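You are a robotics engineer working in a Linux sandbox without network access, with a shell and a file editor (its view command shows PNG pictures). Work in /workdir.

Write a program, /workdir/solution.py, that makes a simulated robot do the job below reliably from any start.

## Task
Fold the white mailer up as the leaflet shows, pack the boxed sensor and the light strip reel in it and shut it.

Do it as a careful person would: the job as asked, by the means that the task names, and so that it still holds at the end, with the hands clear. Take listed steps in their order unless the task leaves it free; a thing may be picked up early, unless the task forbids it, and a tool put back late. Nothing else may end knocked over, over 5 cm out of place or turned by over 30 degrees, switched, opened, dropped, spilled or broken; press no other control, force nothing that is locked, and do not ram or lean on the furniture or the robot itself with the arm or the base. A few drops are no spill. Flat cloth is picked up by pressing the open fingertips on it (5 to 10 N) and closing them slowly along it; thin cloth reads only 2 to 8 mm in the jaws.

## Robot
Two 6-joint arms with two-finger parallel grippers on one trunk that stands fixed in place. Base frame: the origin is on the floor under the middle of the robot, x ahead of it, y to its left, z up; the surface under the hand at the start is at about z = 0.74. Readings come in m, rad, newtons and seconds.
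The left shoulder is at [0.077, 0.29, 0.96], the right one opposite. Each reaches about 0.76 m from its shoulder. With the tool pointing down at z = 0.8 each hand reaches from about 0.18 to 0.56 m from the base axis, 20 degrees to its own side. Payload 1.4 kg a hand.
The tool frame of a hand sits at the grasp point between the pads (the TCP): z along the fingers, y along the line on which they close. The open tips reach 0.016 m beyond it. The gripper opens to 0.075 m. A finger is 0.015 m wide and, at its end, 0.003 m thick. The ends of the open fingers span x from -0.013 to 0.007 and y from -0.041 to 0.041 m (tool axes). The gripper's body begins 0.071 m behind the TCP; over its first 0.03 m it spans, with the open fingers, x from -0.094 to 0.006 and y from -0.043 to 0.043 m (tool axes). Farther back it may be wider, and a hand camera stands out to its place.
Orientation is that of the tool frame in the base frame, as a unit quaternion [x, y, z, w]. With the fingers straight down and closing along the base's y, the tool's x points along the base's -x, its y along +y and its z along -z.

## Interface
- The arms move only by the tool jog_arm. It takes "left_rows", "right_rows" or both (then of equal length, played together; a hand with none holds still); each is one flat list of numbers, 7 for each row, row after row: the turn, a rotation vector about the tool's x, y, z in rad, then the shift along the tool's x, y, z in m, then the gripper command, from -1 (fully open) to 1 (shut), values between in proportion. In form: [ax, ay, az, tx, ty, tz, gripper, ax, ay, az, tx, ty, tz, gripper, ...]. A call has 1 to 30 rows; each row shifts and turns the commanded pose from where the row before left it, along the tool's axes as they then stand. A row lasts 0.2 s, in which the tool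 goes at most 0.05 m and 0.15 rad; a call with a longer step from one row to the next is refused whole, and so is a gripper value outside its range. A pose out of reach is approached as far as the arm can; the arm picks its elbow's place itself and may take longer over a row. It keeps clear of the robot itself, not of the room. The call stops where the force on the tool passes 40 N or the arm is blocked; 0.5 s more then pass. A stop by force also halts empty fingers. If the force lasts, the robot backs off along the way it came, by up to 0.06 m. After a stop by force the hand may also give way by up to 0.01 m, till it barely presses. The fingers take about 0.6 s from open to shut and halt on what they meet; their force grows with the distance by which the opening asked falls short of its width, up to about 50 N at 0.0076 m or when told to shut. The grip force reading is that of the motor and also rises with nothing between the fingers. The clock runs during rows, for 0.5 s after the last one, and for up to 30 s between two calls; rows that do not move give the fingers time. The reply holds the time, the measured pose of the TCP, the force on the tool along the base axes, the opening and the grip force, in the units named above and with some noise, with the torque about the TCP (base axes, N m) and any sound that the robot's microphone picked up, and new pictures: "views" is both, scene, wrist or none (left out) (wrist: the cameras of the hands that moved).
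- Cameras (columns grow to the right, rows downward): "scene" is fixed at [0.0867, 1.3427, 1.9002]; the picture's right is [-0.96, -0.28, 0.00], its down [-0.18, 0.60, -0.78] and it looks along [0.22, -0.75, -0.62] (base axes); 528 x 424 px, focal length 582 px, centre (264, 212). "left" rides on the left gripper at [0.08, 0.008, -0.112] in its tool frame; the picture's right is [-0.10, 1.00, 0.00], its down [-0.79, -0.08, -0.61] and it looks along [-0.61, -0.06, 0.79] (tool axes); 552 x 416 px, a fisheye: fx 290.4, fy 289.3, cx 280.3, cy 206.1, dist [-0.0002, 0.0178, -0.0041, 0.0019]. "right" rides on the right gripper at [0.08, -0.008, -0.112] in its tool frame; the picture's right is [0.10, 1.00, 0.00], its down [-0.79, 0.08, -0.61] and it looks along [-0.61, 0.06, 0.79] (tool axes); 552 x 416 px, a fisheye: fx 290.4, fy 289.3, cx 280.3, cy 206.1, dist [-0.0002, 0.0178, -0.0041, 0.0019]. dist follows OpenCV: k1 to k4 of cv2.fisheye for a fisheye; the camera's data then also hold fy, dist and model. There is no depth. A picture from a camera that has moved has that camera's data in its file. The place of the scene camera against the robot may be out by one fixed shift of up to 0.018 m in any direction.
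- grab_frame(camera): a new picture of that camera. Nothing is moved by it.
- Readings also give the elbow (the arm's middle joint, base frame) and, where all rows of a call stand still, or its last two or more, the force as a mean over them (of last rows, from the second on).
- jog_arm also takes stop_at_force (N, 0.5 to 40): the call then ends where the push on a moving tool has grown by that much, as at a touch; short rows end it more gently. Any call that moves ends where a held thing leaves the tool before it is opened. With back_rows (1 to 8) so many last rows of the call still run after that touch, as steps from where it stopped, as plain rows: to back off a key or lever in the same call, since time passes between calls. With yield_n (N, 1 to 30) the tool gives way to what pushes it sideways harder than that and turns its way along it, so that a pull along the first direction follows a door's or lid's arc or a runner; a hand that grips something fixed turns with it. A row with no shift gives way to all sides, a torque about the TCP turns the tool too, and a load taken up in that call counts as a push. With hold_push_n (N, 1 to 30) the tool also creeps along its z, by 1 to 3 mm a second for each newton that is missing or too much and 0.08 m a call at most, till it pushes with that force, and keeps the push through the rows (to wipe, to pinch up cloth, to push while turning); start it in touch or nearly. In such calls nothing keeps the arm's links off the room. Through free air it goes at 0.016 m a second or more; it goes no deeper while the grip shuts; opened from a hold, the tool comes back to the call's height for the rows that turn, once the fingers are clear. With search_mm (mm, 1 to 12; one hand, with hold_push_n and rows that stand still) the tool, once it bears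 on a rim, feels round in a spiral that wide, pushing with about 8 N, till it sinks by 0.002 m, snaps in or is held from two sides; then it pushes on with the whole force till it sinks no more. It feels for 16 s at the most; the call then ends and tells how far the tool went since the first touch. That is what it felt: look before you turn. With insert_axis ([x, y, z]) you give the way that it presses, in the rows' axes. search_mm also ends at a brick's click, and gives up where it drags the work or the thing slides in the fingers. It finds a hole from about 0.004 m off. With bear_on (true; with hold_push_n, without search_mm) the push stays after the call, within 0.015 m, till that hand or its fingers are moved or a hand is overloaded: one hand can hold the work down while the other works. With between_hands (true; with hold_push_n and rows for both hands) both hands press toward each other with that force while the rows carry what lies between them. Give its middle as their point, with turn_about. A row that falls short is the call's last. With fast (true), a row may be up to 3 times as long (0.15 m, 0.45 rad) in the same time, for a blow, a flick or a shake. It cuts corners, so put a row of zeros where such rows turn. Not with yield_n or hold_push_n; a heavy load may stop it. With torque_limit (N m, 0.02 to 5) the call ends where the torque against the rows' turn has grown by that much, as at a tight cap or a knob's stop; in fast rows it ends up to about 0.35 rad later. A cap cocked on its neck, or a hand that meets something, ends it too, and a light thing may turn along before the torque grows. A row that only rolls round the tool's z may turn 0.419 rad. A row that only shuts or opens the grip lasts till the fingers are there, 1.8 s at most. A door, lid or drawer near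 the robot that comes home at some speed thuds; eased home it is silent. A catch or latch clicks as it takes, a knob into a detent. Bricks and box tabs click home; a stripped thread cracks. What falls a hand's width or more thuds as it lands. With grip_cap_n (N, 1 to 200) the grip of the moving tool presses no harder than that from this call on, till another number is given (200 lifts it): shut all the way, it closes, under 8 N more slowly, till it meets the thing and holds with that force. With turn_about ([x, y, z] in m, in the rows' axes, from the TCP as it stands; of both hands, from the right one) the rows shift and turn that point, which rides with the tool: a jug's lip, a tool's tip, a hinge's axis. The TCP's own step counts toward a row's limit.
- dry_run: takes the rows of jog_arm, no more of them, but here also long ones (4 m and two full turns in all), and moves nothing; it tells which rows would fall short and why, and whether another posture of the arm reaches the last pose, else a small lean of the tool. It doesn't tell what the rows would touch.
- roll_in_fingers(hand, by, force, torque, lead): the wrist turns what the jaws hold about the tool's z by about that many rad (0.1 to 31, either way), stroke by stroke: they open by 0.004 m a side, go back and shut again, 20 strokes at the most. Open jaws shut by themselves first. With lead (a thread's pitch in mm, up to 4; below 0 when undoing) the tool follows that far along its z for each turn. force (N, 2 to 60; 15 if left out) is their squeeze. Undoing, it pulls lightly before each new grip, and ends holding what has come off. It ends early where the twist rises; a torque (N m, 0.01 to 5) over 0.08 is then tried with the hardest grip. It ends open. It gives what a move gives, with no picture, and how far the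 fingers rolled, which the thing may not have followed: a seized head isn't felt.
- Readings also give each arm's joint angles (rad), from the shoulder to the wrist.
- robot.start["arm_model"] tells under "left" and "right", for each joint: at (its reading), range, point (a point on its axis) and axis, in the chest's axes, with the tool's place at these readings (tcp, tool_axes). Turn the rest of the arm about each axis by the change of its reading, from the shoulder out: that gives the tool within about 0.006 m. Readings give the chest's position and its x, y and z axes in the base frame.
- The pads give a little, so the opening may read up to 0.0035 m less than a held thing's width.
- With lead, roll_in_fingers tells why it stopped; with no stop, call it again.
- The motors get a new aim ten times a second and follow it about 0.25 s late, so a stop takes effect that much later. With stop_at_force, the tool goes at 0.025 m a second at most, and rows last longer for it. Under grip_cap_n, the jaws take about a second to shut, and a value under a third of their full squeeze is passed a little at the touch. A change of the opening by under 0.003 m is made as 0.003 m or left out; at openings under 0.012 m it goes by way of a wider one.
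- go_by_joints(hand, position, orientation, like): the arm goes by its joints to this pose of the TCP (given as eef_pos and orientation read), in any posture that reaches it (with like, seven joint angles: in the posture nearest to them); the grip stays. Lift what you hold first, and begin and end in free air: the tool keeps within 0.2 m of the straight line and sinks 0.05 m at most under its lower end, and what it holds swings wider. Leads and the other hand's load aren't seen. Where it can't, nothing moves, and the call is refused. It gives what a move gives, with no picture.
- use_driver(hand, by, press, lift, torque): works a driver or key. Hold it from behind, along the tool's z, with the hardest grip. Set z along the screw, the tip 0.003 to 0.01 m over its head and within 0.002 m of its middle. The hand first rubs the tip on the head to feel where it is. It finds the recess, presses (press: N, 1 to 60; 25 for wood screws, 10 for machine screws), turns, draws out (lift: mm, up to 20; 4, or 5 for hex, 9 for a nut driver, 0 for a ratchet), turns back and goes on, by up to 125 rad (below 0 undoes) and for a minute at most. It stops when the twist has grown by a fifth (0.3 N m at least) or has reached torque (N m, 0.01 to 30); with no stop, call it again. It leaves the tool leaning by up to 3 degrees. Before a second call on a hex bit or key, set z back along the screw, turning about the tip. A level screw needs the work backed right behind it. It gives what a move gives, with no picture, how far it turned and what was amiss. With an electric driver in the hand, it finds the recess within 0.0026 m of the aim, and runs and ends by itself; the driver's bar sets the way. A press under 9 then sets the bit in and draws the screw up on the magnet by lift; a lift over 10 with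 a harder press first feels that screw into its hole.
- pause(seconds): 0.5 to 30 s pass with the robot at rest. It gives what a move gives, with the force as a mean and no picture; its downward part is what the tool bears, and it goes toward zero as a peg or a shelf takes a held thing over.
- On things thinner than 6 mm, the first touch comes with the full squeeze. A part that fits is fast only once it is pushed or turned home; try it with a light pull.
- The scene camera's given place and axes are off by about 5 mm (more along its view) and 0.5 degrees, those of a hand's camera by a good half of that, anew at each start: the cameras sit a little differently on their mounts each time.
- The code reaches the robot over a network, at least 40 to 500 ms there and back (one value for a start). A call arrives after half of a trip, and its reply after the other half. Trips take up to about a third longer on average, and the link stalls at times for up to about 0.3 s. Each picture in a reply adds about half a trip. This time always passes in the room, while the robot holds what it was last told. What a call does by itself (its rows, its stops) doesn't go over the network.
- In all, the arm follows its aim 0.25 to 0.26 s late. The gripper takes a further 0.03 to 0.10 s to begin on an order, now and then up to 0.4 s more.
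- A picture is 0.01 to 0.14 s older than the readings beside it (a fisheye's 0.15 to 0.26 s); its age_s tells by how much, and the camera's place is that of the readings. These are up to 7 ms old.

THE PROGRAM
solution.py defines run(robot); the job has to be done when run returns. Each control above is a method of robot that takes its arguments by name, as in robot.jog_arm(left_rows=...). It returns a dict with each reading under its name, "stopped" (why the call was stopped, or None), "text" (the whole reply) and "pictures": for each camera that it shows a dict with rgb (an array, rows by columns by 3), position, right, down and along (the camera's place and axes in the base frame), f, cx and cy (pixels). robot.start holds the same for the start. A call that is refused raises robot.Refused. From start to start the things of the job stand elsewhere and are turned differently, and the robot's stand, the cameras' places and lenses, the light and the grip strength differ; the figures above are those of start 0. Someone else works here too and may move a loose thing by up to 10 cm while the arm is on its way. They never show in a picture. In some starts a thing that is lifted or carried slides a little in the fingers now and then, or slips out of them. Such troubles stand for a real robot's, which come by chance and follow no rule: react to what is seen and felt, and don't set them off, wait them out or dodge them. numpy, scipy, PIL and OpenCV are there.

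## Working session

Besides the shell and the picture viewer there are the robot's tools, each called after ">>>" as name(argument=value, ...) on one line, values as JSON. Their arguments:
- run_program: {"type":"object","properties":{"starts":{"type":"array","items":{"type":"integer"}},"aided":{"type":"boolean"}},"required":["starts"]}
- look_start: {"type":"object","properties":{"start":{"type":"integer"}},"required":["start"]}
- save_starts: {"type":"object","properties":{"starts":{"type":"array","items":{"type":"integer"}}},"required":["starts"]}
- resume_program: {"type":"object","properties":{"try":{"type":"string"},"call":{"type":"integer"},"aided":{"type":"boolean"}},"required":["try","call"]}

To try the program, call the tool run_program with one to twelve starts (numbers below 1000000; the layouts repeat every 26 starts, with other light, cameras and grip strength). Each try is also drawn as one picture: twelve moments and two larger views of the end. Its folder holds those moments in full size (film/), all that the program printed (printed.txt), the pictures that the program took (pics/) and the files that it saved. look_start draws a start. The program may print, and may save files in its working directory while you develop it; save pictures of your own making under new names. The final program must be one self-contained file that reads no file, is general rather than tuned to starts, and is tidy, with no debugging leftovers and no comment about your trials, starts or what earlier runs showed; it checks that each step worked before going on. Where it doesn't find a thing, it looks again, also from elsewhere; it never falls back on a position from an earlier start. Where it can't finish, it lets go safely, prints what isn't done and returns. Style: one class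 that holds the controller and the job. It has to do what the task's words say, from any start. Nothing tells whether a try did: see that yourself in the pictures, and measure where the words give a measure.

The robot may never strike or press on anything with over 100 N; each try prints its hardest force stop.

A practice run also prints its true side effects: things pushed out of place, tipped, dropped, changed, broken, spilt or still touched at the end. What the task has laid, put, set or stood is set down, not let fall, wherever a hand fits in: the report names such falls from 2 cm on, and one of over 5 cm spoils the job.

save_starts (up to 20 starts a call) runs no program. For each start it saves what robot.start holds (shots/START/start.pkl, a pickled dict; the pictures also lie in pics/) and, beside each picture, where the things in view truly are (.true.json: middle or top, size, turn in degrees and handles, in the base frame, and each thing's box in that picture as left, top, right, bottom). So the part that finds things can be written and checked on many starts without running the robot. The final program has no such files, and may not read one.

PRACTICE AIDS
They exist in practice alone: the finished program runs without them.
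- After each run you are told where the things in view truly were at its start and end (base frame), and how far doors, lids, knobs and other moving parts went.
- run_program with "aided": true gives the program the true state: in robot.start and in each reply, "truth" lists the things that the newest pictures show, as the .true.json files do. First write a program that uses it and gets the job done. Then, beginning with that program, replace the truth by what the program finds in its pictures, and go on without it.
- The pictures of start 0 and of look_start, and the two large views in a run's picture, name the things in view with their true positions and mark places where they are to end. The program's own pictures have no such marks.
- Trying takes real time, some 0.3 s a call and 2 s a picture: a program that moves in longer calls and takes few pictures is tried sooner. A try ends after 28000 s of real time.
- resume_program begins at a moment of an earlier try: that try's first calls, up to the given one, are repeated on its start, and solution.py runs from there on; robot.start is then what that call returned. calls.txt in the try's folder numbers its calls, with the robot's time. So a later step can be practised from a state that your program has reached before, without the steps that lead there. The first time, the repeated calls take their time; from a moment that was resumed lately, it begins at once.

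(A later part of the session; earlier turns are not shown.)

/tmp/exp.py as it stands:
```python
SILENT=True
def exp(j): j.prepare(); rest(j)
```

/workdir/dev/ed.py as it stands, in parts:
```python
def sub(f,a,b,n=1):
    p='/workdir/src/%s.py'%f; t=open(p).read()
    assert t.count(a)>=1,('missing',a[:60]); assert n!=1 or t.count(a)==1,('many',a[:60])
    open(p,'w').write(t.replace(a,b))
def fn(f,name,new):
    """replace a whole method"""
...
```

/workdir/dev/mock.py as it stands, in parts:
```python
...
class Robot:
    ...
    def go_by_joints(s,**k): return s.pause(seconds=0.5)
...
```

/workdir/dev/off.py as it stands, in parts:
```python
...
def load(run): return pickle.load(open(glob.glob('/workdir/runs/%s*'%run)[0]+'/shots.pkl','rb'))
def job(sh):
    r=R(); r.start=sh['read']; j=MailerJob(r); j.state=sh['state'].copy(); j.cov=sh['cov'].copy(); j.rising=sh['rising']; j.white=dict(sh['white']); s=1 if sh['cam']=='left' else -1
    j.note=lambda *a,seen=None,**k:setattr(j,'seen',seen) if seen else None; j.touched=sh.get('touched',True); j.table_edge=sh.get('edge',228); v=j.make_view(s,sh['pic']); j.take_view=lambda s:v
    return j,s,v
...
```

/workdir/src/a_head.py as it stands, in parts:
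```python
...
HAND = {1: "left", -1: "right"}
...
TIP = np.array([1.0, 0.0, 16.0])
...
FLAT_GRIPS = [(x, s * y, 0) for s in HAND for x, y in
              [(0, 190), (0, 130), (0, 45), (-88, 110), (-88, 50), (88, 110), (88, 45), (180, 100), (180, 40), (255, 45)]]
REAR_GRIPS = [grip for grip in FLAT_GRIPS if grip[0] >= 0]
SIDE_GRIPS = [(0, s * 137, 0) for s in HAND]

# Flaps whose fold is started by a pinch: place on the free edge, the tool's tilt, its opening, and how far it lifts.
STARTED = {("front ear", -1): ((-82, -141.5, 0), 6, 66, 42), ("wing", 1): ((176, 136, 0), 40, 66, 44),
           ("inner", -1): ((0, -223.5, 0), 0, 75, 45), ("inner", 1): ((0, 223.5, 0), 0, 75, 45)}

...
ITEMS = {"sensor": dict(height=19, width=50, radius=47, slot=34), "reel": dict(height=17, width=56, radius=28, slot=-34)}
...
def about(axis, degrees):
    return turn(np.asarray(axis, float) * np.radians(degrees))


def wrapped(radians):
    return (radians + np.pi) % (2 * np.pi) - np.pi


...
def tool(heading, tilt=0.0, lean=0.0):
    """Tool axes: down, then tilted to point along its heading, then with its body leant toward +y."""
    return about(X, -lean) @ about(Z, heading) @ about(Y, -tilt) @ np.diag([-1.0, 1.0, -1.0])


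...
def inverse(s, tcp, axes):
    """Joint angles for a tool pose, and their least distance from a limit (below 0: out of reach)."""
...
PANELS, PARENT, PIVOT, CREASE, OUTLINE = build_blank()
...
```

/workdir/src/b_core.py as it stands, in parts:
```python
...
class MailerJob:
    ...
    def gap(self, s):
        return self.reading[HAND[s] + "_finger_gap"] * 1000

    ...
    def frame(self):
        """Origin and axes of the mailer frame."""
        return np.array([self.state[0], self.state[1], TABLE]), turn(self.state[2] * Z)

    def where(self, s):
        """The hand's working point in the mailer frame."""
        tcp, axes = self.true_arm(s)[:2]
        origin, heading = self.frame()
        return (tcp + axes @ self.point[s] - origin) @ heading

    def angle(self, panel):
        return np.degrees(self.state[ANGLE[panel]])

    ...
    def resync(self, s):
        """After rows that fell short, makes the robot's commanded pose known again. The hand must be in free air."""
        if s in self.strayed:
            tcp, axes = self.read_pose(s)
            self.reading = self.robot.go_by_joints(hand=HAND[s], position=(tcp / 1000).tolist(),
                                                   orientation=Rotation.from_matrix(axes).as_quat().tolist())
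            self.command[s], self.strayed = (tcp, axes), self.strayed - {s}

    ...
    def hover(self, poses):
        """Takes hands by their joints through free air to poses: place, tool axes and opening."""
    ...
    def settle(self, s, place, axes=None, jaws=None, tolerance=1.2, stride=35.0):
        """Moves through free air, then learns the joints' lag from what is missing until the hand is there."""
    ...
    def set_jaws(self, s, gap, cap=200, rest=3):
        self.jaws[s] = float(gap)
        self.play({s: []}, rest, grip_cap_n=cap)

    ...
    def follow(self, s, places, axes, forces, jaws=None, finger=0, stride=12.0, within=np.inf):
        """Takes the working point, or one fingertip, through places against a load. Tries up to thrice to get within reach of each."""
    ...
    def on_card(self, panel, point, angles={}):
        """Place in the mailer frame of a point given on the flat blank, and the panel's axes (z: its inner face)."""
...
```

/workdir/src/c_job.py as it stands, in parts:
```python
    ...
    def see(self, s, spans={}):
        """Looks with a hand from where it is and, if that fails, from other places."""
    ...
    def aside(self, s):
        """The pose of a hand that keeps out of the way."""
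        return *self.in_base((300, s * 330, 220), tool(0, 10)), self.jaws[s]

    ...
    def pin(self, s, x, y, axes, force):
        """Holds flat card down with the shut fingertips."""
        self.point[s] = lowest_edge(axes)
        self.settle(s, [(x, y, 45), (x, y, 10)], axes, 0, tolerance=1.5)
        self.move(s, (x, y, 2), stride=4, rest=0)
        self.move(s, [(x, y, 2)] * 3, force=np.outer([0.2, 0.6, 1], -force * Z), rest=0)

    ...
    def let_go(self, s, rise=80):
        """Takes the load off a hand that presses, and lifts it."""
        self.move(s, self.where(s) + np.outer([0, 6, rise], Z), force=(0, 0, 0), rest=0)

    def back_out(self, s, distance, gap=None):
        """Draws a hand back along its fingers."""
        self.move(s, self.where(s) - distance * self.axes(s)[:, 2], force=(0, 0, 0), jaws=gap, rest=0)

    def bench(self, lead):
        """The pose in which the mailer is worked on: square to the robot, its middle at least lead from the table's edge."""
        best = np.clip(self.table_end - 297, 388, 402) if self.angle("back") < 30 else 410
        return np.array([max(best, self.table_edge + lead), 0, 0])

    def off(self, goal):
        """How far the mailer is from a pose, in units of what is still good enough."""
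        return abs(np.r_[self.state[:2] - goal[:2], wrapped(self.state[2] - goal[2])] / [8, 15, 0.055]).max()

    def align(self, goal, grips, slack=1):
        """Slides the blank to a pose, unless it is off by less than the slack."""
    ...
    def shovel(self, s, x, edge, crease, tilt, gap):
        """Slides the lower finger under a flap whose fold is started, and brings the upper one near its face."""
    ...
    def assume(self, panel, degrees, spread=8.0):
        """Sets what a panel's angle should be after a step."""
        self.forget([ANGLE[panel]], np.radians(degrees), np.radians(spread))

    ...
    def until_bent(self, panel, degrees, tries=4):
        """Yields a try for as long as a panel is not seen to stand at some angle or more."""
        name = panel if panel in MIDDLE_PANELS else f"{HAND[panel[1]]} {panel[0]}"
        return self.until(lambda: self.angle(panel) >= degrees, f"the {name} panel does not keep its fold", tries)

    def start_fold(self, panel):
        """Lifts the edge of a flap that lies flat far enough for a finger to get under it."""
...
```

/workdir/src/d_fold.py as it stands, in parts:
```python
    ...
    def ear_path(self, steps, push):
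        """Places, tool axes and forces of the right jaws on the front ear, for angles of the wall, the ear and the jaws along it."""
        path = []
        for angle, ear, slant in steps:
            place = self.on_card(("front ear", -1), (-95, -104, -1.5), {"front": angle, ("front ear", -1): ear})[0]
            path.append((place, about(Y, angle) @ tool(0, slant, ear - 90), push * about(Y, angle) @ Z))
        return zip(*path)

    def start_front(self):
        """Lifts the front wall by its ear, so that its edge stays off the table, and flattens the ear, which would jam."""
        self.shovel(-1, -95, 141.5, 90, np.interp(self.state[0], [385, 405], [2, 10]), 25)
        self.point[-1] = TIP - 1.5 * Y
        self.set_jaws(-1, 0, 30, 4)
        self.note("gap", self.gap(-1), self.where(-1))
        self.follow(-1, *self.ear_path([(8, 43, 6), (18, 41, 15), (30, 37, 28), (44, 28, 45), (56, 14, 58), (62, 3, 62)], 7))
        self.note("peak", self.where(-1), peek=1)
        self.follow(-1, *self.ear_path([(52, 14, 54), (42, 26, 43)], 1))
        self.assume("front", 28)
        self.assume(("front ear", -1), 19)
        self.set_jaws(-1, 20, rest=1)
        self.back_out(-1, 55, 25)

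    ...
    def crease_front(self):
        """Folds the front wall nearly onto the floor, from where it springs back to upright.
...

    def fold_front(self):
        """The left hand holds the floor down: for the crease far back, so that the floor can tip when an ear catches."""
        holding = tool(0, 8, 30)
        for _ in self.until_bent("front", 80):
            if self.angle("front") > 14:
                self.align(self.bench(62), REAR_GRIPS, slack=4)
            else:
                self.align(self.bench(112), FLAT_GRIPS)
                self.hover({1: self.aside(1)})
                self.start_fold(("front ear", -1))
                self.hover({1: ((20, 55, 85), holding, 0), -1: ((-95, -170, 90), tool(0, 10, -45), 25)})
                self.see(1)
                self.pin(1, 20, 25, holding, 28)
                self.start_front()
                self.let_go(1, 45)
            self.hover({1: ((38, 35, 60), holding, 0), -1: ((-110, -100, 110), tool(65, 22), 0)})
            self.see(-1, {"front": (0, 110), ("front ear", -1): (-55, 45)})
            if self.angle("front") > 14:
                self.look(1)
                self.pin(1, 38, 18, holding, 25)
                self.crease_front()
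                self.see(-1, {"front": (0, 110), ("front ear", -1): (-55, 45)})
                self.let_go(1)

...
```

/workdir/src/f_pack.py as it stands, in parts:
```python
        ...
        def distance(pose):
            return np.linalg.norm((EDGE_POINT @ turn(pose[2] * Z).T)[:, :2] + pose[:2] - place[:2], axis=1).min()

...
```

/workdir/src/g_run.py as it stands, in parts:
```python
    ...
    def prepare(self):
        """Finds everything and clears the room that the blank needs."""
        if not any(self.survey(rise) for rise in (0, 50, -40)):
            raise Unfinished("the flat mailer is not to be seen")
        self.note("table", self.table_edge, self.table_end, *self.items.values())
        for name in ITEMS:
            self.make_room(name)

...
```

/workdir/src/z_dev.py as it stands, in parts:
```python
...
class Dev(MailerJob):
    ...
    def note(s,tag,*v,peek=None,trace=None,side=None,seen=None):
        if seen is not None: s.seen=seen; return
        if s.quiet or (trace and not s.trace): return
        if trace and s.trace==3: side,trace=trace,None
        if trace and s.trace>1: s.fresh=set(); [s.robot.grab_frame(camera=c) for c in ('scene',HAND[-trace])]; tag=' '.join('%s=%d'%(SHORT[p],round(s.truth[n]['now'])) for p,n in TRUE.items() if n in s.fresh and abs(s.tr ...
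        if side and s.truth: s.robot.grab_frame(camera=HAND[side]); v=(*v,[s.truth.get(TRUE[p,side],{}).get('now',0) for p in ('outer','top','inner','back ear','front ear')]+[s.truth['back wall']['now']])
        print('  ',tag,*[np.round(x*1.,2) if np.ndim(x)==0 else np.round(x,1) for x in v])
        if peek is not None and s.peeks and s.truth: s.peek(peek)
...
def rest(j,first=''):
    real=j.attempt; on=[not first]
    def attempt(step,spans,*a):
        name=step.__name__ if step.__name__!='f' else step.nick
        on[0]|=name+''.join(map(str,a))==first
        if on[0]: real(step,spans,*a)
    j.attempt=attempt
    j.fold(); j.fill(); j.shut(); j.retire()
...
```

```bash
cd /workdir; cat > /tmp/k1.py <<'E'
exec(open('/workdir/dev/off.py').read())
sh=load('106_start38')[25]; j,s,v=job(sh)
np.set_printoptions(precision=0,suppress=True,linewidth=200)
def q(wall,ear,slant,pose):
    j.state[:3]=pose[0],pose[1],np.radians(pose[2]); j.state[3:2+len(PANELS)]=0
    place=j.on_card(("front ear",-1),(-95,-104,-1.5),{"front":wall,("front ear",-1):ear})[0]
    axes=about(Y,wall)@tool(0,slant,ear-90)
    o,h=j.frame(); qq,m=inverse(-1,o+h@(place-axes@TIP),h@axes); return np.degrees(qq),np.degrees(m),axes[:,2]
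for pose in (402,0,0),(402,-80,0),(402,-150,0),(402,0,20),(402,-60,20),(402,0,35),(445,0,20),(445,-100,0):
    print(pose)
    for wall,ear in (8,43),(88,-25):
        for slant in ((6,) if wall<10 else (30,45,60,75,90,105)):
            print('  ',wall,ear,slant,*q(wall,ear,slant,pose)[:2])
E
python3 /tmp/k1.py | sed 's/\.[0-9]*$//'
```

```text
(402, 0, 0)
   8 43 6 [ 12.  35. 133.  -1.  45.  24.] 42
   88 -25 30 [ 10.  53. 160. -79.  45. 144.] -25
   88 -25 45 [ 14.  31. 159. -44.  57. 139.] -20
   88 -25 60 [ 20.  18. 152. -14.  70. 139.] -21
   88 -25 75 [ 26.  15. 141.  10.  82. 142.] -24
   88 -25 90 [ 32.  20. 127.  31.  91. 147.] -29
   88 -25 105 [ 37.  30. 111.  52.  98. 153.] -34
(402, -80, 0)
   8 43 6 [ -3.  36. 129.  17.  43.   1.] 41
   88 -25 30 [-13.  44. 156. -42.  32. 114.] 4
   88 -25 45 [ -8.  28. 157. -23.  47. 114.] 4
   88 -25 60 [  0.  16. 153.  -5.  63. 118.] -0
   88 -25 75 [  9.  11. 146.  12.  78. 125.] -6
   88 -25 90 [ 17.  14. 135.  29.  91. 132.] -14
   88 -25 105 [ 24.  22. 122.  45. 101. 140.] -22
(402, -150, 0)
   8 43 6 [-17.  40. 121.  35.  46. -17.] 43
   88 -25 30 [-30.  43. 142.   2.  29.  79.] 27
   88 -25 45 [-25.  30. 147.   2.  44.  89.] 28
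   88 -25 60 [-18.  18. 148.   8.  60.  98.] 19
   88 -25 75 [ -8.  12. 145.  17.  75. 107.] 10
   88 -25 90 [  2.  12. 138.  28.  90. 117.] 1
   88 -25 105 [ 11.  18. 129.  41. 103. 127.] -8
(402, 0, 20)
   8 43 6 [  9.  49. 101.  41.  44.  -9.] 42
   88 -25 30 [  0.  46. 131.  -8.  30. 101.] 17
   88 -25 45 [  4.  36. 132.   1.  45. 103.] 15
   88 -25 60 [ 10.  28. 130.  11.  61. 107.] 11
   88 -25 75 [ 16.  25. 125.  22.  76. 112.] 5
   88 -25 90 [ 24.  26. 117.  35.  90. 119.] -0
   88 -25 105 [ 31.  32. 106.  49. 103. 127.] -8
(402, -60, 20)
   8 43 6 [ -0.  51.  99.  50.  47. -22.] 38
   88 -25 30 [-11.  49. 122.  18.  30.  78.] 27
   88 -25 45 [ -8.  37. 127.  16.  44.  86.] 31
   88 -25 60 [ -2.  29. 129.  18.  59.  94.] 24
   88 -25 75 [  6.  24. 127.  24.  75. 101.] 16
   88 -25 90 [ 14.  23. 122.  33.  90. 109.] 9
   88 -25 105 [ 22.  27. 114.  43. 103. 118.] 0
(402, 0, 35)
   8 43 6 [ 10.  64.  71.  69.  48. -28.] 19
   88 -25 30 [ 0. 58. 98. 39. 30. 70.] 28
   88 -25 45 [  3.  47. 105.  33.  44.  80.] 38
   88 -25 60 [  8.  40. 108.  32.  59.  87.] 30
   88 -25 75 [ 14.  35. 109.  34.  74.  94.] 24
   88 -25 90 [ 21.  33. 106.  39.  90. 101.] 17
   88 -25 105 [ 28.  36. 100.  47. 104. 108.] 9
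(445, 0, 20)
   8 43 6 [  8.  56.  86.  50.  44. -11.] 38
   88 -25 30 [  0.  50. 119.  -0.  30. 101.] 17
   88 -25 45 [  3.  41. 120.   9.  45. 102.] 15
   88 -25 60 [  8.  35. 118.  17.  60. 105.] 12
   88 -25 75 [ 15.  32. 114.  27.  76. 110.] 7
   88 -25 90 [ 21.  33. 106.  39.  90. 116.] 1
   88 -25 105 [ 27.  39.  94.  53. 103. 123.] -5
(445, -100, 0)
   8 43 6 [ -6.  42. 116.  28.  44.  -3.] 41
   88 -25 30 [-15.  44. 144. -27.  31. 109.] 8
   88 -25 45 [-11.  31. 145. -12.  46. 110.] 8
   88 -25 60 [ -4.  22. 142.   2.  62. 114.] 4
   88 -25 75 [  3.  19. 136.  17.  77. 119.] -1
   88 -25 90 [ 11.  21. 126.  31.  90. 126.] -8
   88 -25 105 [ 18.  27. 114.  47. 102. 134.] -15
```

```bash
cd /workdir; cat src/f_pack.py; cat dev/mk.sh dev/ed.py; cat /tmp/fullm.py
```

```text
    # ---------------------------------------------------------------- the sensor and the reel

    def spot_reel(self, view, floor):
        """Where a black ring round a white label shows, and how clearly."""
        height = floor + ITEMS["reel"]["height"]
        seen, light, white = (self.table_map(view, image, height, 2) for image in (1 + 0 * view["green"], view["rgb"].max(2), view["rgb"].min(2)))
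        offset = 2 * np.mgrid[-22:23, -22:23]
        radius, sector = np.hypot(*offset), np.floor(np.arctan2(*offset) / np.pi * 4) % 8

        def mean(image, mask):
            share = cv2.filter2D(seen, -1, mask / mask.sum())
            return np.where(share > 0.6, cv2.filter2D(image, -1, mask / mask.sum()) / np.maximum(share, 0.6), np.nan)

        ring = np.array([mean(2 * light - white, (abs(radius - 24) < 2.5) & (sector == k)) for k in range(8)])
        around = np.array([mean(2 * light - white, (abs(radius - 39) < 4) & (sector == k)) for k in range(8)])
        label = mean(np.minimum(2 * white - light, 0.9), radius < 17)
        darkest = np.nan_to_num(ring).sum(0) / np.maximum(np.isfinite(ring).sum(0), 1)
        score = np.nan_to_num(label - (darkest + np.nan_to_num(ring).max(0)) / 2) * ((around > ring + 0.08).sum(0) >= 5)
        row, column = np.unravel_index(score.argmax(), score.shape)
        return (np.array([2.0 * row, 2.0 * column - 700, 0]), score.max()) if score.max() > 0.2 else None

    def spot_sensor(self, view, floor):
        """Where the outline of a blue carton fits, and how well."""
        red, green, blue = np.moveaxis(view["rgb"], 2, 0)
        item = ITEMS["sensor"]
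        seen, blueness = (self.table_map(view, image, floor + item["height"], 2) for image in (1 + 0 * red, blue - (red + 3 * green) / 4))
        density = cv2.blur(((blueness > 0.2) * 1.0)[:420], (25, 25))
        if density.max() < 0.3:
            return None
        row, column = np.clip(np.unravel_index(density.argmax(), density.shape), 50, (450, 650))
        seen, blueness = (image[row - 50:row + 50, column - 50:column + 50] for image in (seen, blueness))
        solid = np.zeros((100, 100), np.float32)
        cv2.fillConvexPoly(solid, cv2.convexHull(cv2.findNonZero(np.uint8(blueness > 0.42 * np.percentile(blueness, 96)))), 1)
        eye = self.camera(view, self.state)[1]
        foot = (eye[:2] - [2 * row, 2 * column - 700]) * item["height"] / (eye[2] - TABLE - floor)
        best = 0, None
        for heading in np.radians(np.arange(-90, 90, 2)):
            corners = np.array([(x, y) for x in (-40, 40) for y in (-25, 25)]) @ turn(heading * Z)[:2, :2].T
            shape = np.zeros((81, 81), np.float32)
            cv2.fillConvexPoly(shape, cv2.convexHull(np.int32((np.r_[corners, corners + foot][:, ::-1] / 2 + 40) * 16)), 1, shift=4)
            score = cv2.filter2D((2 * solid - 1) * seen, -1, shape, borderType=cv2.BORDER_CONSTANT) / max(shape.sum(), solid.sum())
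            i, j = np.unravel_index(score.argmax(), score.shape)
            if score.max() > best[0]:
                best = score.max(), np.array([2.0 * (row - 50 + i), 2.0 * (column - 50 + j) - 700, heading])
        return best[::-1] if best[0] > 0.45 else None

    def spot(self, name, view, floor=0.0):
        """The pose (x, y, heading) in the base frame of an item that lies flat, and a score, or None."""
        return (self.spot_sensor if name == "sensor" else self.spot_reel)(view, floor)

    @staticmethod
    def grasp_for(name, pose, tilts):
        """The margin of reach, the hand, and the tool's heading in the base frame and its tilt for taking an item."""
        s, corners, options = 1 if pose[1] > 0 else -1, np.vstack(hand_parts(75)), []
        for heading in np.degrees(pose[2]) + np.array([-180, 0, 180]) if name == "sensor" else range(-75, 76, 15):
            for tilt in tilts:
                axes = tool(heading, tilt)
                places = [np.array([*pose[:2], TABLE + 20]) - back * axes[:, 2] for back in (0, 100)]
                hand = np.vstack([corners @ axes.T + place for place in places])
                trunk = np.maximum(hand[:, 0] - TRUNK_FRONT, hand[:, 2] - TRUNK_TOP).min()
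                margin = min(*(inverse(s, place, axes)[1] for place in places), trunk / 160, 0.35)
                options.append((margin - abs(heading) / 2000 - abs(tilt - CARRY_TILT) / 500, s, heading, tilt))
        return max(options)

    def seek(self, name):
        """Looks for an item where it was last seen, then over the rest of the table."""
        side = np.sign(self.items[name][1] if name in self.items else ITEMS[name]["slot"])
        spots = [self.items[name][:2]] if name in self.items else []
        spots += [(x, s * y) for s in (side, -side) for x, y in ((430, 330), (300, 300), (560, 420), (330, 480), (300, 100))]
        for x, y in spots:
            s = 1 if y > 0 else -1
            place = np.clip(x - 30, 290, 480), s * max(abs(y), 240), 220
            heading = np.degrees(np.arctan2(y - place[1], 150))
            self.hover({-s: self.aside(-s), s: (*self.in_base(place, tool(heading, np.clip((x - 290) / 8, 3, 35))), 75)})
            found = self.spot(name, self.take_view(s))
            if found:
                self.items[name] = found[0]
                return
        raise Unfinished(f"the {name} is not to be seen")

    def pull_near(self, s, name):
        """Hooks the fingertips behind an item that is too far to take, and slides it toward the shoulder."""
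        x, y, turned = self.items[name]
        heading = np.arctan2(y - 300 * s, x - 60)
        extent = abs(np.array([np.cos(turned - heading), np.sin(turned - heading)])) @ [40, 25] if name == "sensor" else 28
        middle, axes = self.in_base((x, y, 9), tool(np.degrees(heading), 48))
        away = unit(axes[:, 2] * [1, 1, 0])
        self.hover({s: (middle + 60 * Z, axes, 30)})
        self.settle(s, middle + (extent + 17) * away + [[0, 0, 25], [0, 0, 0]], tolerance=3, stride=15)
        self.move(s, middle - 90 * away, stride=10)
        self.items[name][:2] = (self.frame()[0] + self.frame()[1] @ (self.where(s) - (extent + 10) * away))[:2]
        self.move(s, self.where(s) + 15 * away + [[0, 0, 10], [0, 0, 80]])

    def holds(self, s, name):
        return abs(self.gap(s) - ITEMS[name]["width"] + 1.5) < 6

    def take(self, name, tilts):
        """Finds an item and takes it just off the table. Gives the hand that holds it and the tool's tilt."""
        self.hover({s: self.aside(s) for s in HAND})
        known = name in self.items
        for _ in range(10):
            if not known:
                self.seek(name)
            pose = self.items[name]
            margin, s, heading, tilt = self.grasp_for(name, pose, tilts)
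            if margin < 0.05 and np.linalg.norm(pose[:2] - [60, 300 * s]) > 480:
                self.pull_near(s, name)
                known = False
                continue
            place, axes = self.in_base((*pose[:2], 0), tool(heading, tilt))
            self.hover({s: (place + 35 * Z - 60 * axes[:, 2], axes, 75)})
            found = self.spot(name, self.take_view(s))
            self.note("spotted", pose, found[0] if found else 0)
            known = found is not None
            if not known:
                continue
            self.items[name] = found[0]
            if np.linalg.norm(found[0][:2] - pose[:2]) > 12 or abs(np.sin(found[0][2] - pose[2])) > 0.15:
                continue
            heading += np.degrees(np.arctan(np.tan(found[0][2] - pose[2])))
            place, axes = self.in_base((*found[0][:2], 5), tool(heading, tilt))
            place += 11 * axes[:, 2] * [1, 1, 0]
            self.settle(s, [place - 35 * axes[:, 2], place], axes, tolerance=2, stride=15)
            self.set_jaws(s, 0, 12, 8)
            self.move(s, place + 14 * Z, stride=8)
            self.note("taken", self.gap(s), self.where(s) - place, peek=s)
            if self.holds(s, name):
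                return s, tilt
            self.set_jaws(s, 75)
            self.let_go(s)
            known = False
        raise Unfinished(f"the {name} could not be taken")

    def carry(self, s, name, places, axes, stride=25.0):
        """Carries an item through places for as long as it stays in the jaws, and sets it down at the last one."""
        for place, own in zip(places, np.broadcast_to(axes, (len(places), 3, 3))):
            if not self.holds(s, name):
                break
            self.move(s, place, own, stride=stride, rest=0)
            self.items[name] = np.r_[(self.frame()[0] + self.frame()[1] @ self.where(s))[:2], 0]
        held = self.holds(s, name)
        if held:
            self.move(s, places[-1], force=-3 * Z, stride=5, rest=2)
            self.note("down", self.where(s), self.felt(s), self.gap(s), peek=s)
            self.set_jaws(s, ITEMS[name]["width"] + 9, rest=4)
        back = self.frame()[1].T @ self.aim[s][1][:, 2]
        self.move(s, self.where(s) + np.array([25 * Z, 95 * Z - 35 * back]), force=(0, 0, 0))
        return held

    def room_at(self, name, place):
        """How far an item at a place of the base frame is from where the blank, and the hands at its edges, will be."""
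        def distance(pose):
            return np.linalg.norm((EDGE_POINT @ turn(pose[2] * Z).T)[:, :2] + pose[:2] - place[:2], axis=1).min()

        goals = self.bench(112), self.bench(62)
        way = np.linspace([*self.state[:2], wrapped(self.state[2])], goals[0], 12)
        return min(min(map(distance, way)) - 25, min(map(distance, goals)) - 75) - ITEMS[name]["radius"]

    def lies_well(self, name):
        """Whether an item is handy for packing, and out of the way of what is still to be folded."""
        pose = self.items[name]
        return self.grasp_for(name, pose, [CARRY_TILT])[0] > 0.1 and (len(self.locked) == 2 or self.room_at(name, pose) > 0)

    def make_room(self, name):
        """Moves an item to a better place if it needs one."""
        if name not in self.items:
            self.seek(name)
        for _ in self.until(lambda: self.lies_well(name), f"the {name} could not be set aside"):
            s, tilt = self.take(name, (CARRY_TILT, 15, 0, -15))
            spots = [np.array([x, s * y]) for x in np.arange(max(self.table_edge + 70, 360), 500, 20) for y in range(300, 480, 20)]
            spot = max(spots, key=lambda at: min(self.room_at(name, at), 20) - np.linalg.norm(at - self.items[name][:2]) / 20)
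            place, axes = self.in_base((*spot, 5), tool(0, tilt))
            self.carry(s, name, np.linspace(self.where(s), place + 14 * Z, 4)[1:].tolist() + [place],
                       [self.axes(s), self.axes(s), axes, axes])
            self.seek(name)

    def put_in(self, name):
        """Sets an item down in its half of the tray. Tells whether it lies there."""
        self.make_room(name)
        s, slot = self.take(name, [CARRY_TILT])[0], ITEMS[name]["slot"]
        level, leaning = tool(0, CARRY_TILT), tool(0, CARRY_TILT, -np.sign(slot) * 8)
        self.move(s, (-10, s * 200, 22), level, rest=2)
        self.look(s, widely=True)
        places = [(-10, s * 160, 88), (-6, slot * 0.7, 88), (0, slot * 0.8, 55), (6, slot, 22), (8, slot, 11)]
        try:
            placed = self.carry(s, name, places, [level, level, leaning, leaning, leaning])
        except Bumped:
            self.carry(s, name, [(*self.where(s)[:2], 100), *((-10, s * 220, z) for z in (100, 20, 5))], level)
            raise
        self.hover({s: ((-75, slot, 150), tool(0, 8), 75)})
        self.see(s)
        found = self.spot(name, self.take_view(s), CARD)
        inside = found and (abs(self.in_base((*found[0][:2], 0), np.eye(3))[0][:2]) < [45, 75]).all()
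        self.note("inside", placed, self.in_base((*found[0][:2], 0), np.eye(3))[0] if found else 0, found[1] if found else 0)
        return inside or placed

    def pack(self, name):
        for _ in self.until(lambda: name in self.packed, f"the {name} does not stay in the jaws"):
            if self.put_in(name):
                self.packed.add(name)
#!/bin/bash
cd /workdir; cat - > /tmp/exp.py; cat src/a_head.py src/b_core.py src/c_job.py src/d_fold.py src/e_lid.py src/f_pack.py src/g_run.py src/z_dev.py /tmp/exp.py > solution.py; [ "$1" = - ] || python3 dev/mock.py "$@"
def sub(f,a,b,n=1):
    p='/workdir/src/%s.py'%f; t=open(p).read()
    assert t.count(a)>=1,('missing',a[:60]); assert n!=1 or t.count(a)==1,('many',a[:60])
    open(p,'w').write(t.replace(a,b))
def fn(f,name,new):
    """replace a whole method"""
    import re
    p='/workdir/src/%s.py'%f; t=open(p).read()
    m=re.search(r'^    def %s\(.*?(?=^    def |^    @|^    # ---|^def |\Z)'%name,t,re.S|re.M); assert m,name
    end=m.end()==len(t)
    new=new.strip('\n')+('\n' if end else '\n\n') if new.strip() else ''
    open(p,'w').write(t[:m.start()]+new+t[m.end():])
def exp(j): j.prepare(); rest(j)
```

```bash
cd /workdir; ls shots | tr '\n' ' '; ls shots/0 shots/0/pics 2>/dev/null | head -20; python3 - <<'E'
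import json,glob
f=glob.glob('/workdir/shots/0/**/*scene*.true.json',recursive=True)[0]
t=json.load(open(f)); t=t if isinstance(t,list) else t.get('things',t)
for x in t:
    if 'mailer ' not in x['name']: print(x)
E
```

```text
0 1 10 11 12 13 14 15 16 17 18 19 2 20 21 22 23 24 25 3 4 5 6 7 8 9 shots/0:
pics
start.pkl

shots/0/pics:
000_left.json
000_left.png
000_left.true.json
000_right.json
000_right.png
000_right.true.json
000_scene.json
000_scene.png
000_scene.true.json
{'name': 'white mailer', 'centre': [0.457, 0.024, 0.741], 'size': [0.186, 0.113, 0.003], 'yaw': -88.0, 'tilt': 0, 'foot_top_z': [0.74, 0.743], 'box': [244, 204, 295, 248]}
{'name': 'boxed sensor', 'centre': [0.363, 0.357, 0.749], 'size': [0.08, 0.05, 0.019], 'yaw': 161.0, 'tilt': 0, 'foot_top_z': [0.74, 0.759], 'box': [252, 295, 288, 324]}
{'name': 'light strip reel', 'centre': [0.363, -0.216, 0.748], 'size': [0.056, 0.056, 0.017], 'yaw': 54.0, 'tilt': 0, 'foot_top_z': [0.74, 0.757], 'box': [320, 178, 326, 191]}
```

```bash
cd /workdir; python3 - <<'E'
import json,glob,numpy as np,cv2
ims=[]
for k in range(26):
    f='/workdir/shots/%d/pics/000_scene.true.json'%k
    t=json.load(open(f)); t=t if isinstance(t,list) else t.get('things',t)
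    print(k,' | '.join('%s %d %d %d'%(x['name'].split()[-1],x['centre'][0]*1000,x['centre'][1]*1000,x['yaw']+(90 if 'mailer' in x['name'] else 0)) for x in t if 'mailer ' not in x['name']))
    if k in(0,1,3,4,5,7,8,15,22): ims.append(cv2.imread('/workdir/shots/%d/pics/000_scene.png'%k)[100:400,60:460])
cv2.imwrite('/tmp/m.png',np.vstack([np.hstack(ims[i:i+3]) for i in (0,3,6)]))
E
grep -h "^   table" runs/10[0-6]_start*/log.txt runs/09*_start*/log.txt | awk '{print $2,$3}' | sort | uniq -c
```

```text
0 mailer 457 24 2 | sensor 363 357 161 | reel 363 -216 54
1 mailer 456 85 -7 | sensor 395 417 -142 | reel 539 -174 -31
2 mailer 456 116 -47 | sensor 460 468 9 | reel 370 -217 -121
3 mailer 401 -38 11 | sensor 419 330 76 | reel 519 -440 -3
4 mailer 518 34 225 | sensor 489 388 149 | reel 567 -333 26
5 mailer 467 18 -50 | sensor 532 317 -170 | reel 424 -330 -174
6 mailer 462 -36 -24 | sensor 568 343 -140 | reel 471 -476 -149
7 mailer 469 42 29 | sensor 465 333 -42 | reel 523 -264 -90
8 mailer 467 103 -69 | sensor 414 385 99 | reel 306 -225 -51
9 mailer 406 11 22 | sensor 343 439 -92 | reel 330 -237 27
10 mailer 336 -157 24 | sensor 484 180 110 | reel 245 -411 -173
11 mailer 413 2 16 | sensor 352 436 -175 | reel 461 -386 -156
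12 mailer 428 -3 -37 | sensor 432 296 -180 | reel 419 -330 -84
13 mailer 484 -93 -12 | sensor 550 281 129 | reel 523 -411 25
14 mailer 396 51 -41 | sensor 324 305 -61 | reel 360 -313 -136
15 mailer 470 102 19 | sensor 680 415 106 | reel 435 -230 -29
16 mailer 419 -39 30 | sensor 337 268 -75 | reel 392 -277 128
17 mailer 432 24 -27 | sensor 303 343 -128 | reel 490 -305 92
18 mailer 320 -19 -26 | sensor 322 382 148 | reel 247 -312 42
19 mailer 441 -130 11 | sensor 486 329 -126 | reel 357 -430 13
20 mailer 334 -13 5 | sensor 400 355 -26 | reel 322 -364 -19
21 mailer 380 116 -33 | sensor 357 393 110 | reel 326 -184 51
22 mailer 475 57 -52 | sensor 542 495 132 | reel 432 -324 -136
23 mailer 397 140 -11 | sensor 361 411 -6 | reel 400 -319 -169
24 mailer 341 179 -72 | sensor 253 402 78 | reel 263 -265 138
25 mailer 327 73 12 | sensor 403 407 154 | reel 484 -231 -4
      1 212.0 668.0
      1 216.0 668.0
      3 228.0 660.0
      2 232.0 664.0
      3 232.0 704.0
      1 268.0 768.0
      1 272.0 732.0
      2 288.0 748.0
      2 320.0 752.0
      3 320.0 832.0
      1 324.0 756.0
      3 328.0 776.0
      1 332.0 768.0
```

View /tmp/m.png

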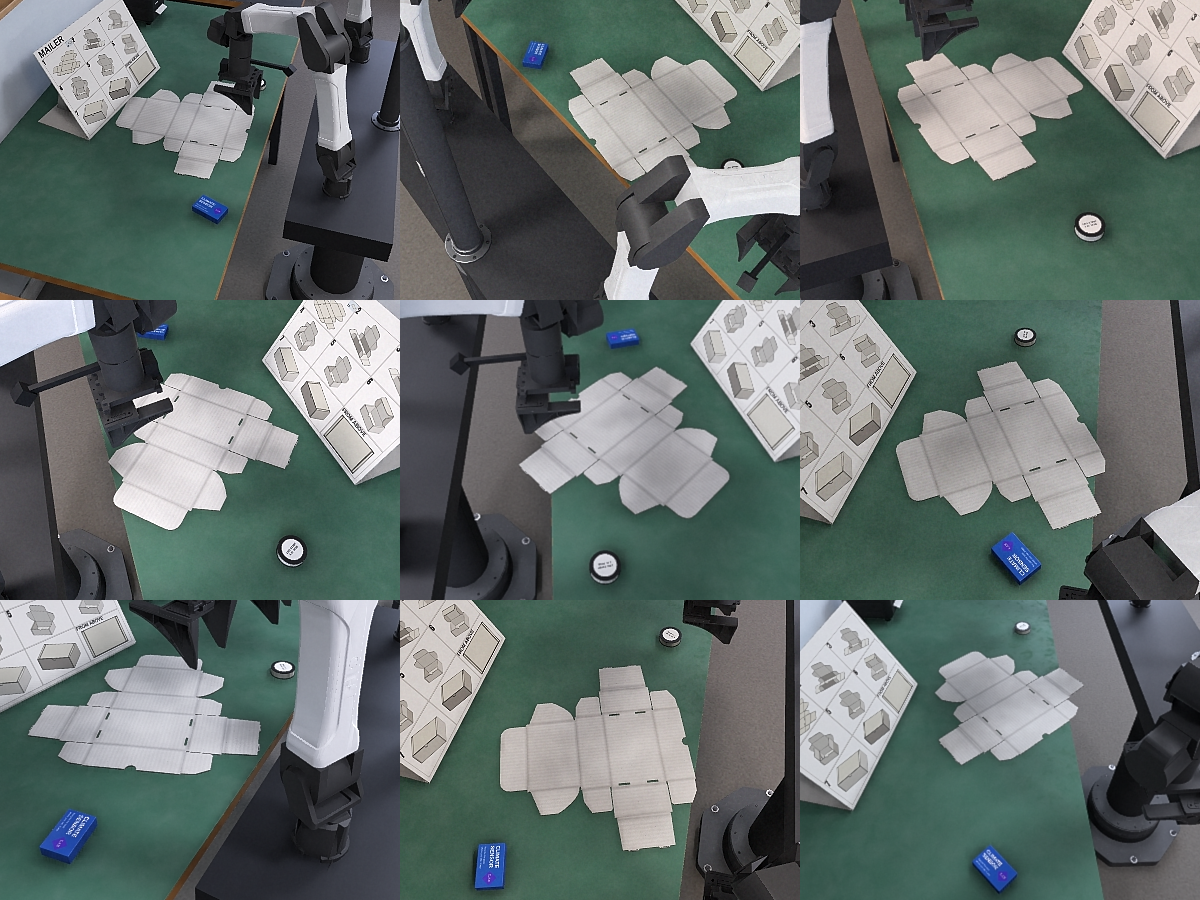

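```bash
cd /workdir; cat > /tmp/e.py <<'E'
exec(open('/workdir/dev/ed.py').read())
sub('a_head','''SIDE_GRIPS = [(0, s * 137, 0) for s in HAND]
''','''SIDE_GRIPS = [(0, s * 137, 0) for s in HAND]

# How the blank is shifted and turned (rad) for its front wall, so that the right wrist can roll far enough.
SKEW = np.array([0, -20, 0.38])
''')
fn('d_fold','start_front','''
    def fork_ear(self):
        """Puts the right jaws round the ear of a front wall that is half up."""
        (place,), (axes,), _ = self.ear_path([(self.angle("front"), self.angle(("front ear", -1)), 52)], 0)
        self.hover({-1: (place - 80 * axes[:, 2] + 15 * Z, axes, 36)})
        self.settle(-1, [place - 55 * axes[:, 2], place], tolerance=3)

    def lift_front(self):
        """Stands the front wall up by its ear, and bends the ear back flat, since it would catch on the side panel."""
        start = self.angle("front")
        self.shovel(-1, -95, 141.5, 90, 6, 25) if start < 14 else self.fork_ear()
        self.point[-1] = TIP - 1.5 * Y
        self.set_jaws(-1, 0, 30, 4)
        self.note("gap", self.gap(-1), self.where(-1))
        rising = [(8, 43, 6), (18, 41, 15), (30, 37, 28), (44, 30, 42), (60, 22, 52), (76, 12, 55), (90, 2, 55)]
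        self.follow(-1, *self.ear_path([step for step in rising if step[0] > start] + [(96, -14, 55), (98, -30, 55)], 7))
        self.note("peak", self.where(-1), peek=1)
        self.follow(-1, *self.ear_path([(90, -8, 55), (74, 3, 55), (58, 4, 52)], 1))
        self.assume("front", 53)
        self.assume(("front ear", -1), 2)
        self.set_jaws(-1, 20, rest=1)
        self.back_out(-1, 65, 25)
''')
fn('d_fold','fold_front','''
    def fold_front(self):
        """Folds the front wall while the left hand holds the floor down."""
        holding, ear = tool(0, 8, 30), ("front ear", -1)
        for _ in self.until_bent("front", 80):
            flat = self.angle("front") < 14
            self.align(self.bench(80) + SKEW, FLAT_GRIPS if flat else REAR_GRIPS, slack=1 if flat else 3)
            if flat:
                self.hover({1: self.aside(1)})
                self.start_fold(ear)
            self.hover({1: ((20, 55, 85), holding, 0), -1: ((-95, -170, 90 if flat else 130), tool(0, 10, -45), 25)})
            self.see(1)
            self.pin(1, 24, 22, holding, 26)
            if flat or self.angle("front") > 38 and self.angle(ear) > 10:
                self.lift_front()
            self.hover({-1: ((-110, -100, 110), tool(65, 22), 0)})
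            self.see(-1, {"front": (0, 110), ear: (-55, 45)})
            if self.angle("front") > 14:
                self.crease_front()
                self.see(-1, {"front": (0, 110), ear: (-55, 45)})
            self.let_go(1)
''')
sub('f_pack','''        goals = self.bench(112), self.bench(62)
        way = np.linspace([*self.state[:2], wrapped(self.state[2])], goals[0], 12)
        return min(min(map(distance, way)) - 25, min(map(distance, goals)) - 75) - ITEMS[name]["radius"]''','''        way = np.linspace([[*self.state[:2], wrapped(self.state[2])], self.bench(62)], [self.bench(80) + SKEW] * 2, 12).reshape(-1, 3)
        return min(min(map(distance, way)) - 25, distance(self.bench(62)) - 75) - ITEMS[name]["radius"]''')
E
python3 /tmp/e.py; cat > /tmp/front2.py <<'E'
def exp(j):
    j.stop_at='fold_back'
    j.prepare(); rest(j)
E
for k in 20 7 22; do dev/mk.sh $k < /tmp/front2.py 2>&1 | tail -32 | cut -c1-170; done
```

```text
== make_room('sensor') t=2 [334. -13.] 
== make_room('reel') t=2 [334. -13.] 
== fold_front t=2 [334. -13.] 
shovel:1025 r Rfe=5
shovel:1027 r Rfe=4
== start_sides t=111 [400. -20.] 
== fold_back t=180 [401.  -1.] 
mock t=180
Traceback (most recent call last):
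  File "/workdir/dev/mock.py", line 78, in <module>
    j=Dev(r); r.j=j; j.reading=r.sync(); G['exp'](j)
                                         ~~~~~~~~^^^
  File "solution.py", line 1987, in exp
    j.prepare(); rest(j)
                 ~~~~^^^
  File "solution.py", line 1971, in rest
    j.fold(); j.fill(); j.shut(); j.retire()
    ~~~~~~^^
  File "solution.py", line 1839, in fold
    self.attempt(self.fold_back, {"back": (0, 110), ("wing", 1): (-30, 50)})
    ~~~~~~~~~~~~^^^^^^^^^^^^^^^^^^^^^^^^^^^^^^^^^^^^^^^^^^^^^^^^^^^^^^^^^^^^
  File "solution.py", line 1969, in attempt
    if on[0]: real(step,spans,*a)
              ~~~~^^^^^^^^^^^^^^^
  File "solution.py", line 1828, in attempt
    return step(*arguments)
  File "solution.py", line 1960, in f
    assert name!=s.stop_at
           ^^^^^^^^^^^^^^^
AssertionError
== make_room('sensor') t=4 [469.  42.] 
== make_room('reel') t=26 [469.  42.] 
== fold_front t=49 [469.  42.] 
shovel:1025 r Rfe=5
shovel:1027 r Rfe=4
== start_sides t=159 [405. -19.] 
== fold_back t=228 [401.  -0.] 
mock t=228
Traceback (most recent call last):
  File "/workdir/dev/mock.py", line 78, in <module>
    j=Dev(r); r.j=j; j.reading=r.sync(); G['exp'](j)
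                                         ~~~~~~~~^^^
  File "solution.py", line 1987, in exp
    j.prepare(); rest(j)
                 ~~~~^^^
  File "solution.py", line 1971, in rest
    j.fold(); j.fill(); j.shut(); j.retire()
    ~~~~~~^^
  File "solution.py", line 1839, in fold
    self.attempt(self.fold_back, {"back": (0, 110), ("wing", 1): (-30, 50)})
    ~~~~~~~~~~~~^^^^^^^^^^^^^^^^^^^^^^^^^^^^^^^^^^^^^^^^^^^^^^^^^^^^^^^^^^^^
  File "solution.py", line 1969, in attempt
    if on[0]: real(step,spans,*a)
              ~~~~^^^^^^^^^^^^^^^
  File "solution.py", line 1828, in attempt
    return step(*arguments)
  File "solution.py", line 1960, in f
    assert name!=s.stop_at
           ^^^^^^^^^^^^^^^
AssertionError
== make_room('sensor') t=4 [475.  57.] 
== make_room('reel') t=4 [475.  57.] 
== fold_front t=26 [475.  57.] 
shovel:1025 r Rfe=5
shovel:1027 r Rfe=4
== start_sides t=159 [429. -19.] 
== fold_back t=228 [410.  -0.] 
mock t=228
Traceback (most recent call last):
  File "/workdir/dev/mock.py", line 78, in <module>
    j=Dev(r); r.j=j; j.reading=r.sync(); G['exp'](j)
                                         ~~~~~~~~^^^
  File "solution.py", line 1987, in exp
    j.prepare(); rest(j)
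                 ~~~~^^^
  File "solution.py", line 1971, in rest
    j.fold(); j.fill(); j.shut(); j.retire()
    ~~~~~~^^
  File "solution.py", line 1839, in fold
    self.attempt(self.fold_back, {"back": (0, 110), ("wing", 1): (-30, 50)})
    ~~~~~~~~~~~~^^^^^^^^^^^^^^^^^^^^^^^^^^^^^^^^^^^^^^^^^^^^^^^^^^^^^^^^^^^^
  File "solution.py", line 1969, in attempt
    if on[0]: real(step,spans,*a)
              ~~~~^^^^^^^^^^^^^^^
  File "solution.py", line 1828, in attempt
    return step(*arguments)
  File "solution.py", line 1960, in f
    assert name!=s.stop_at
           ^^^^^^^^^^^^^^^
AssertionError
```

```bash
cd /workdir; cat > /tmp/e.py <<'E'
exec(open('/workdir/dev/ed.py').read())
sub('b_core','''            self.reading = self.robot.go_by_joints(hand=HAND[s], position=(tcp / 1000).tolist(),
                                                   orientation=Rotation.from_matrix(axes).as_quat().tolist())
''','''            with suppress(self.robot.Refused):
                self.reading = self.robot.go_by_joints(hand=HAND[s], position=(tcp / 1000).tolist(),
                                                       orientation=Rotation.from_matrix(axes).as_quat().tolist())
''')
E
python3 /tmp/e.py; cat > /tmp/front2.py <<'E'
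SILENT=True
def exp(j):
    j.stop_at='start_sides'
    j.prepare(); rest(j)
E
dev/mk.sh - < /tmp/front2.py
```

```text
(no output)
```

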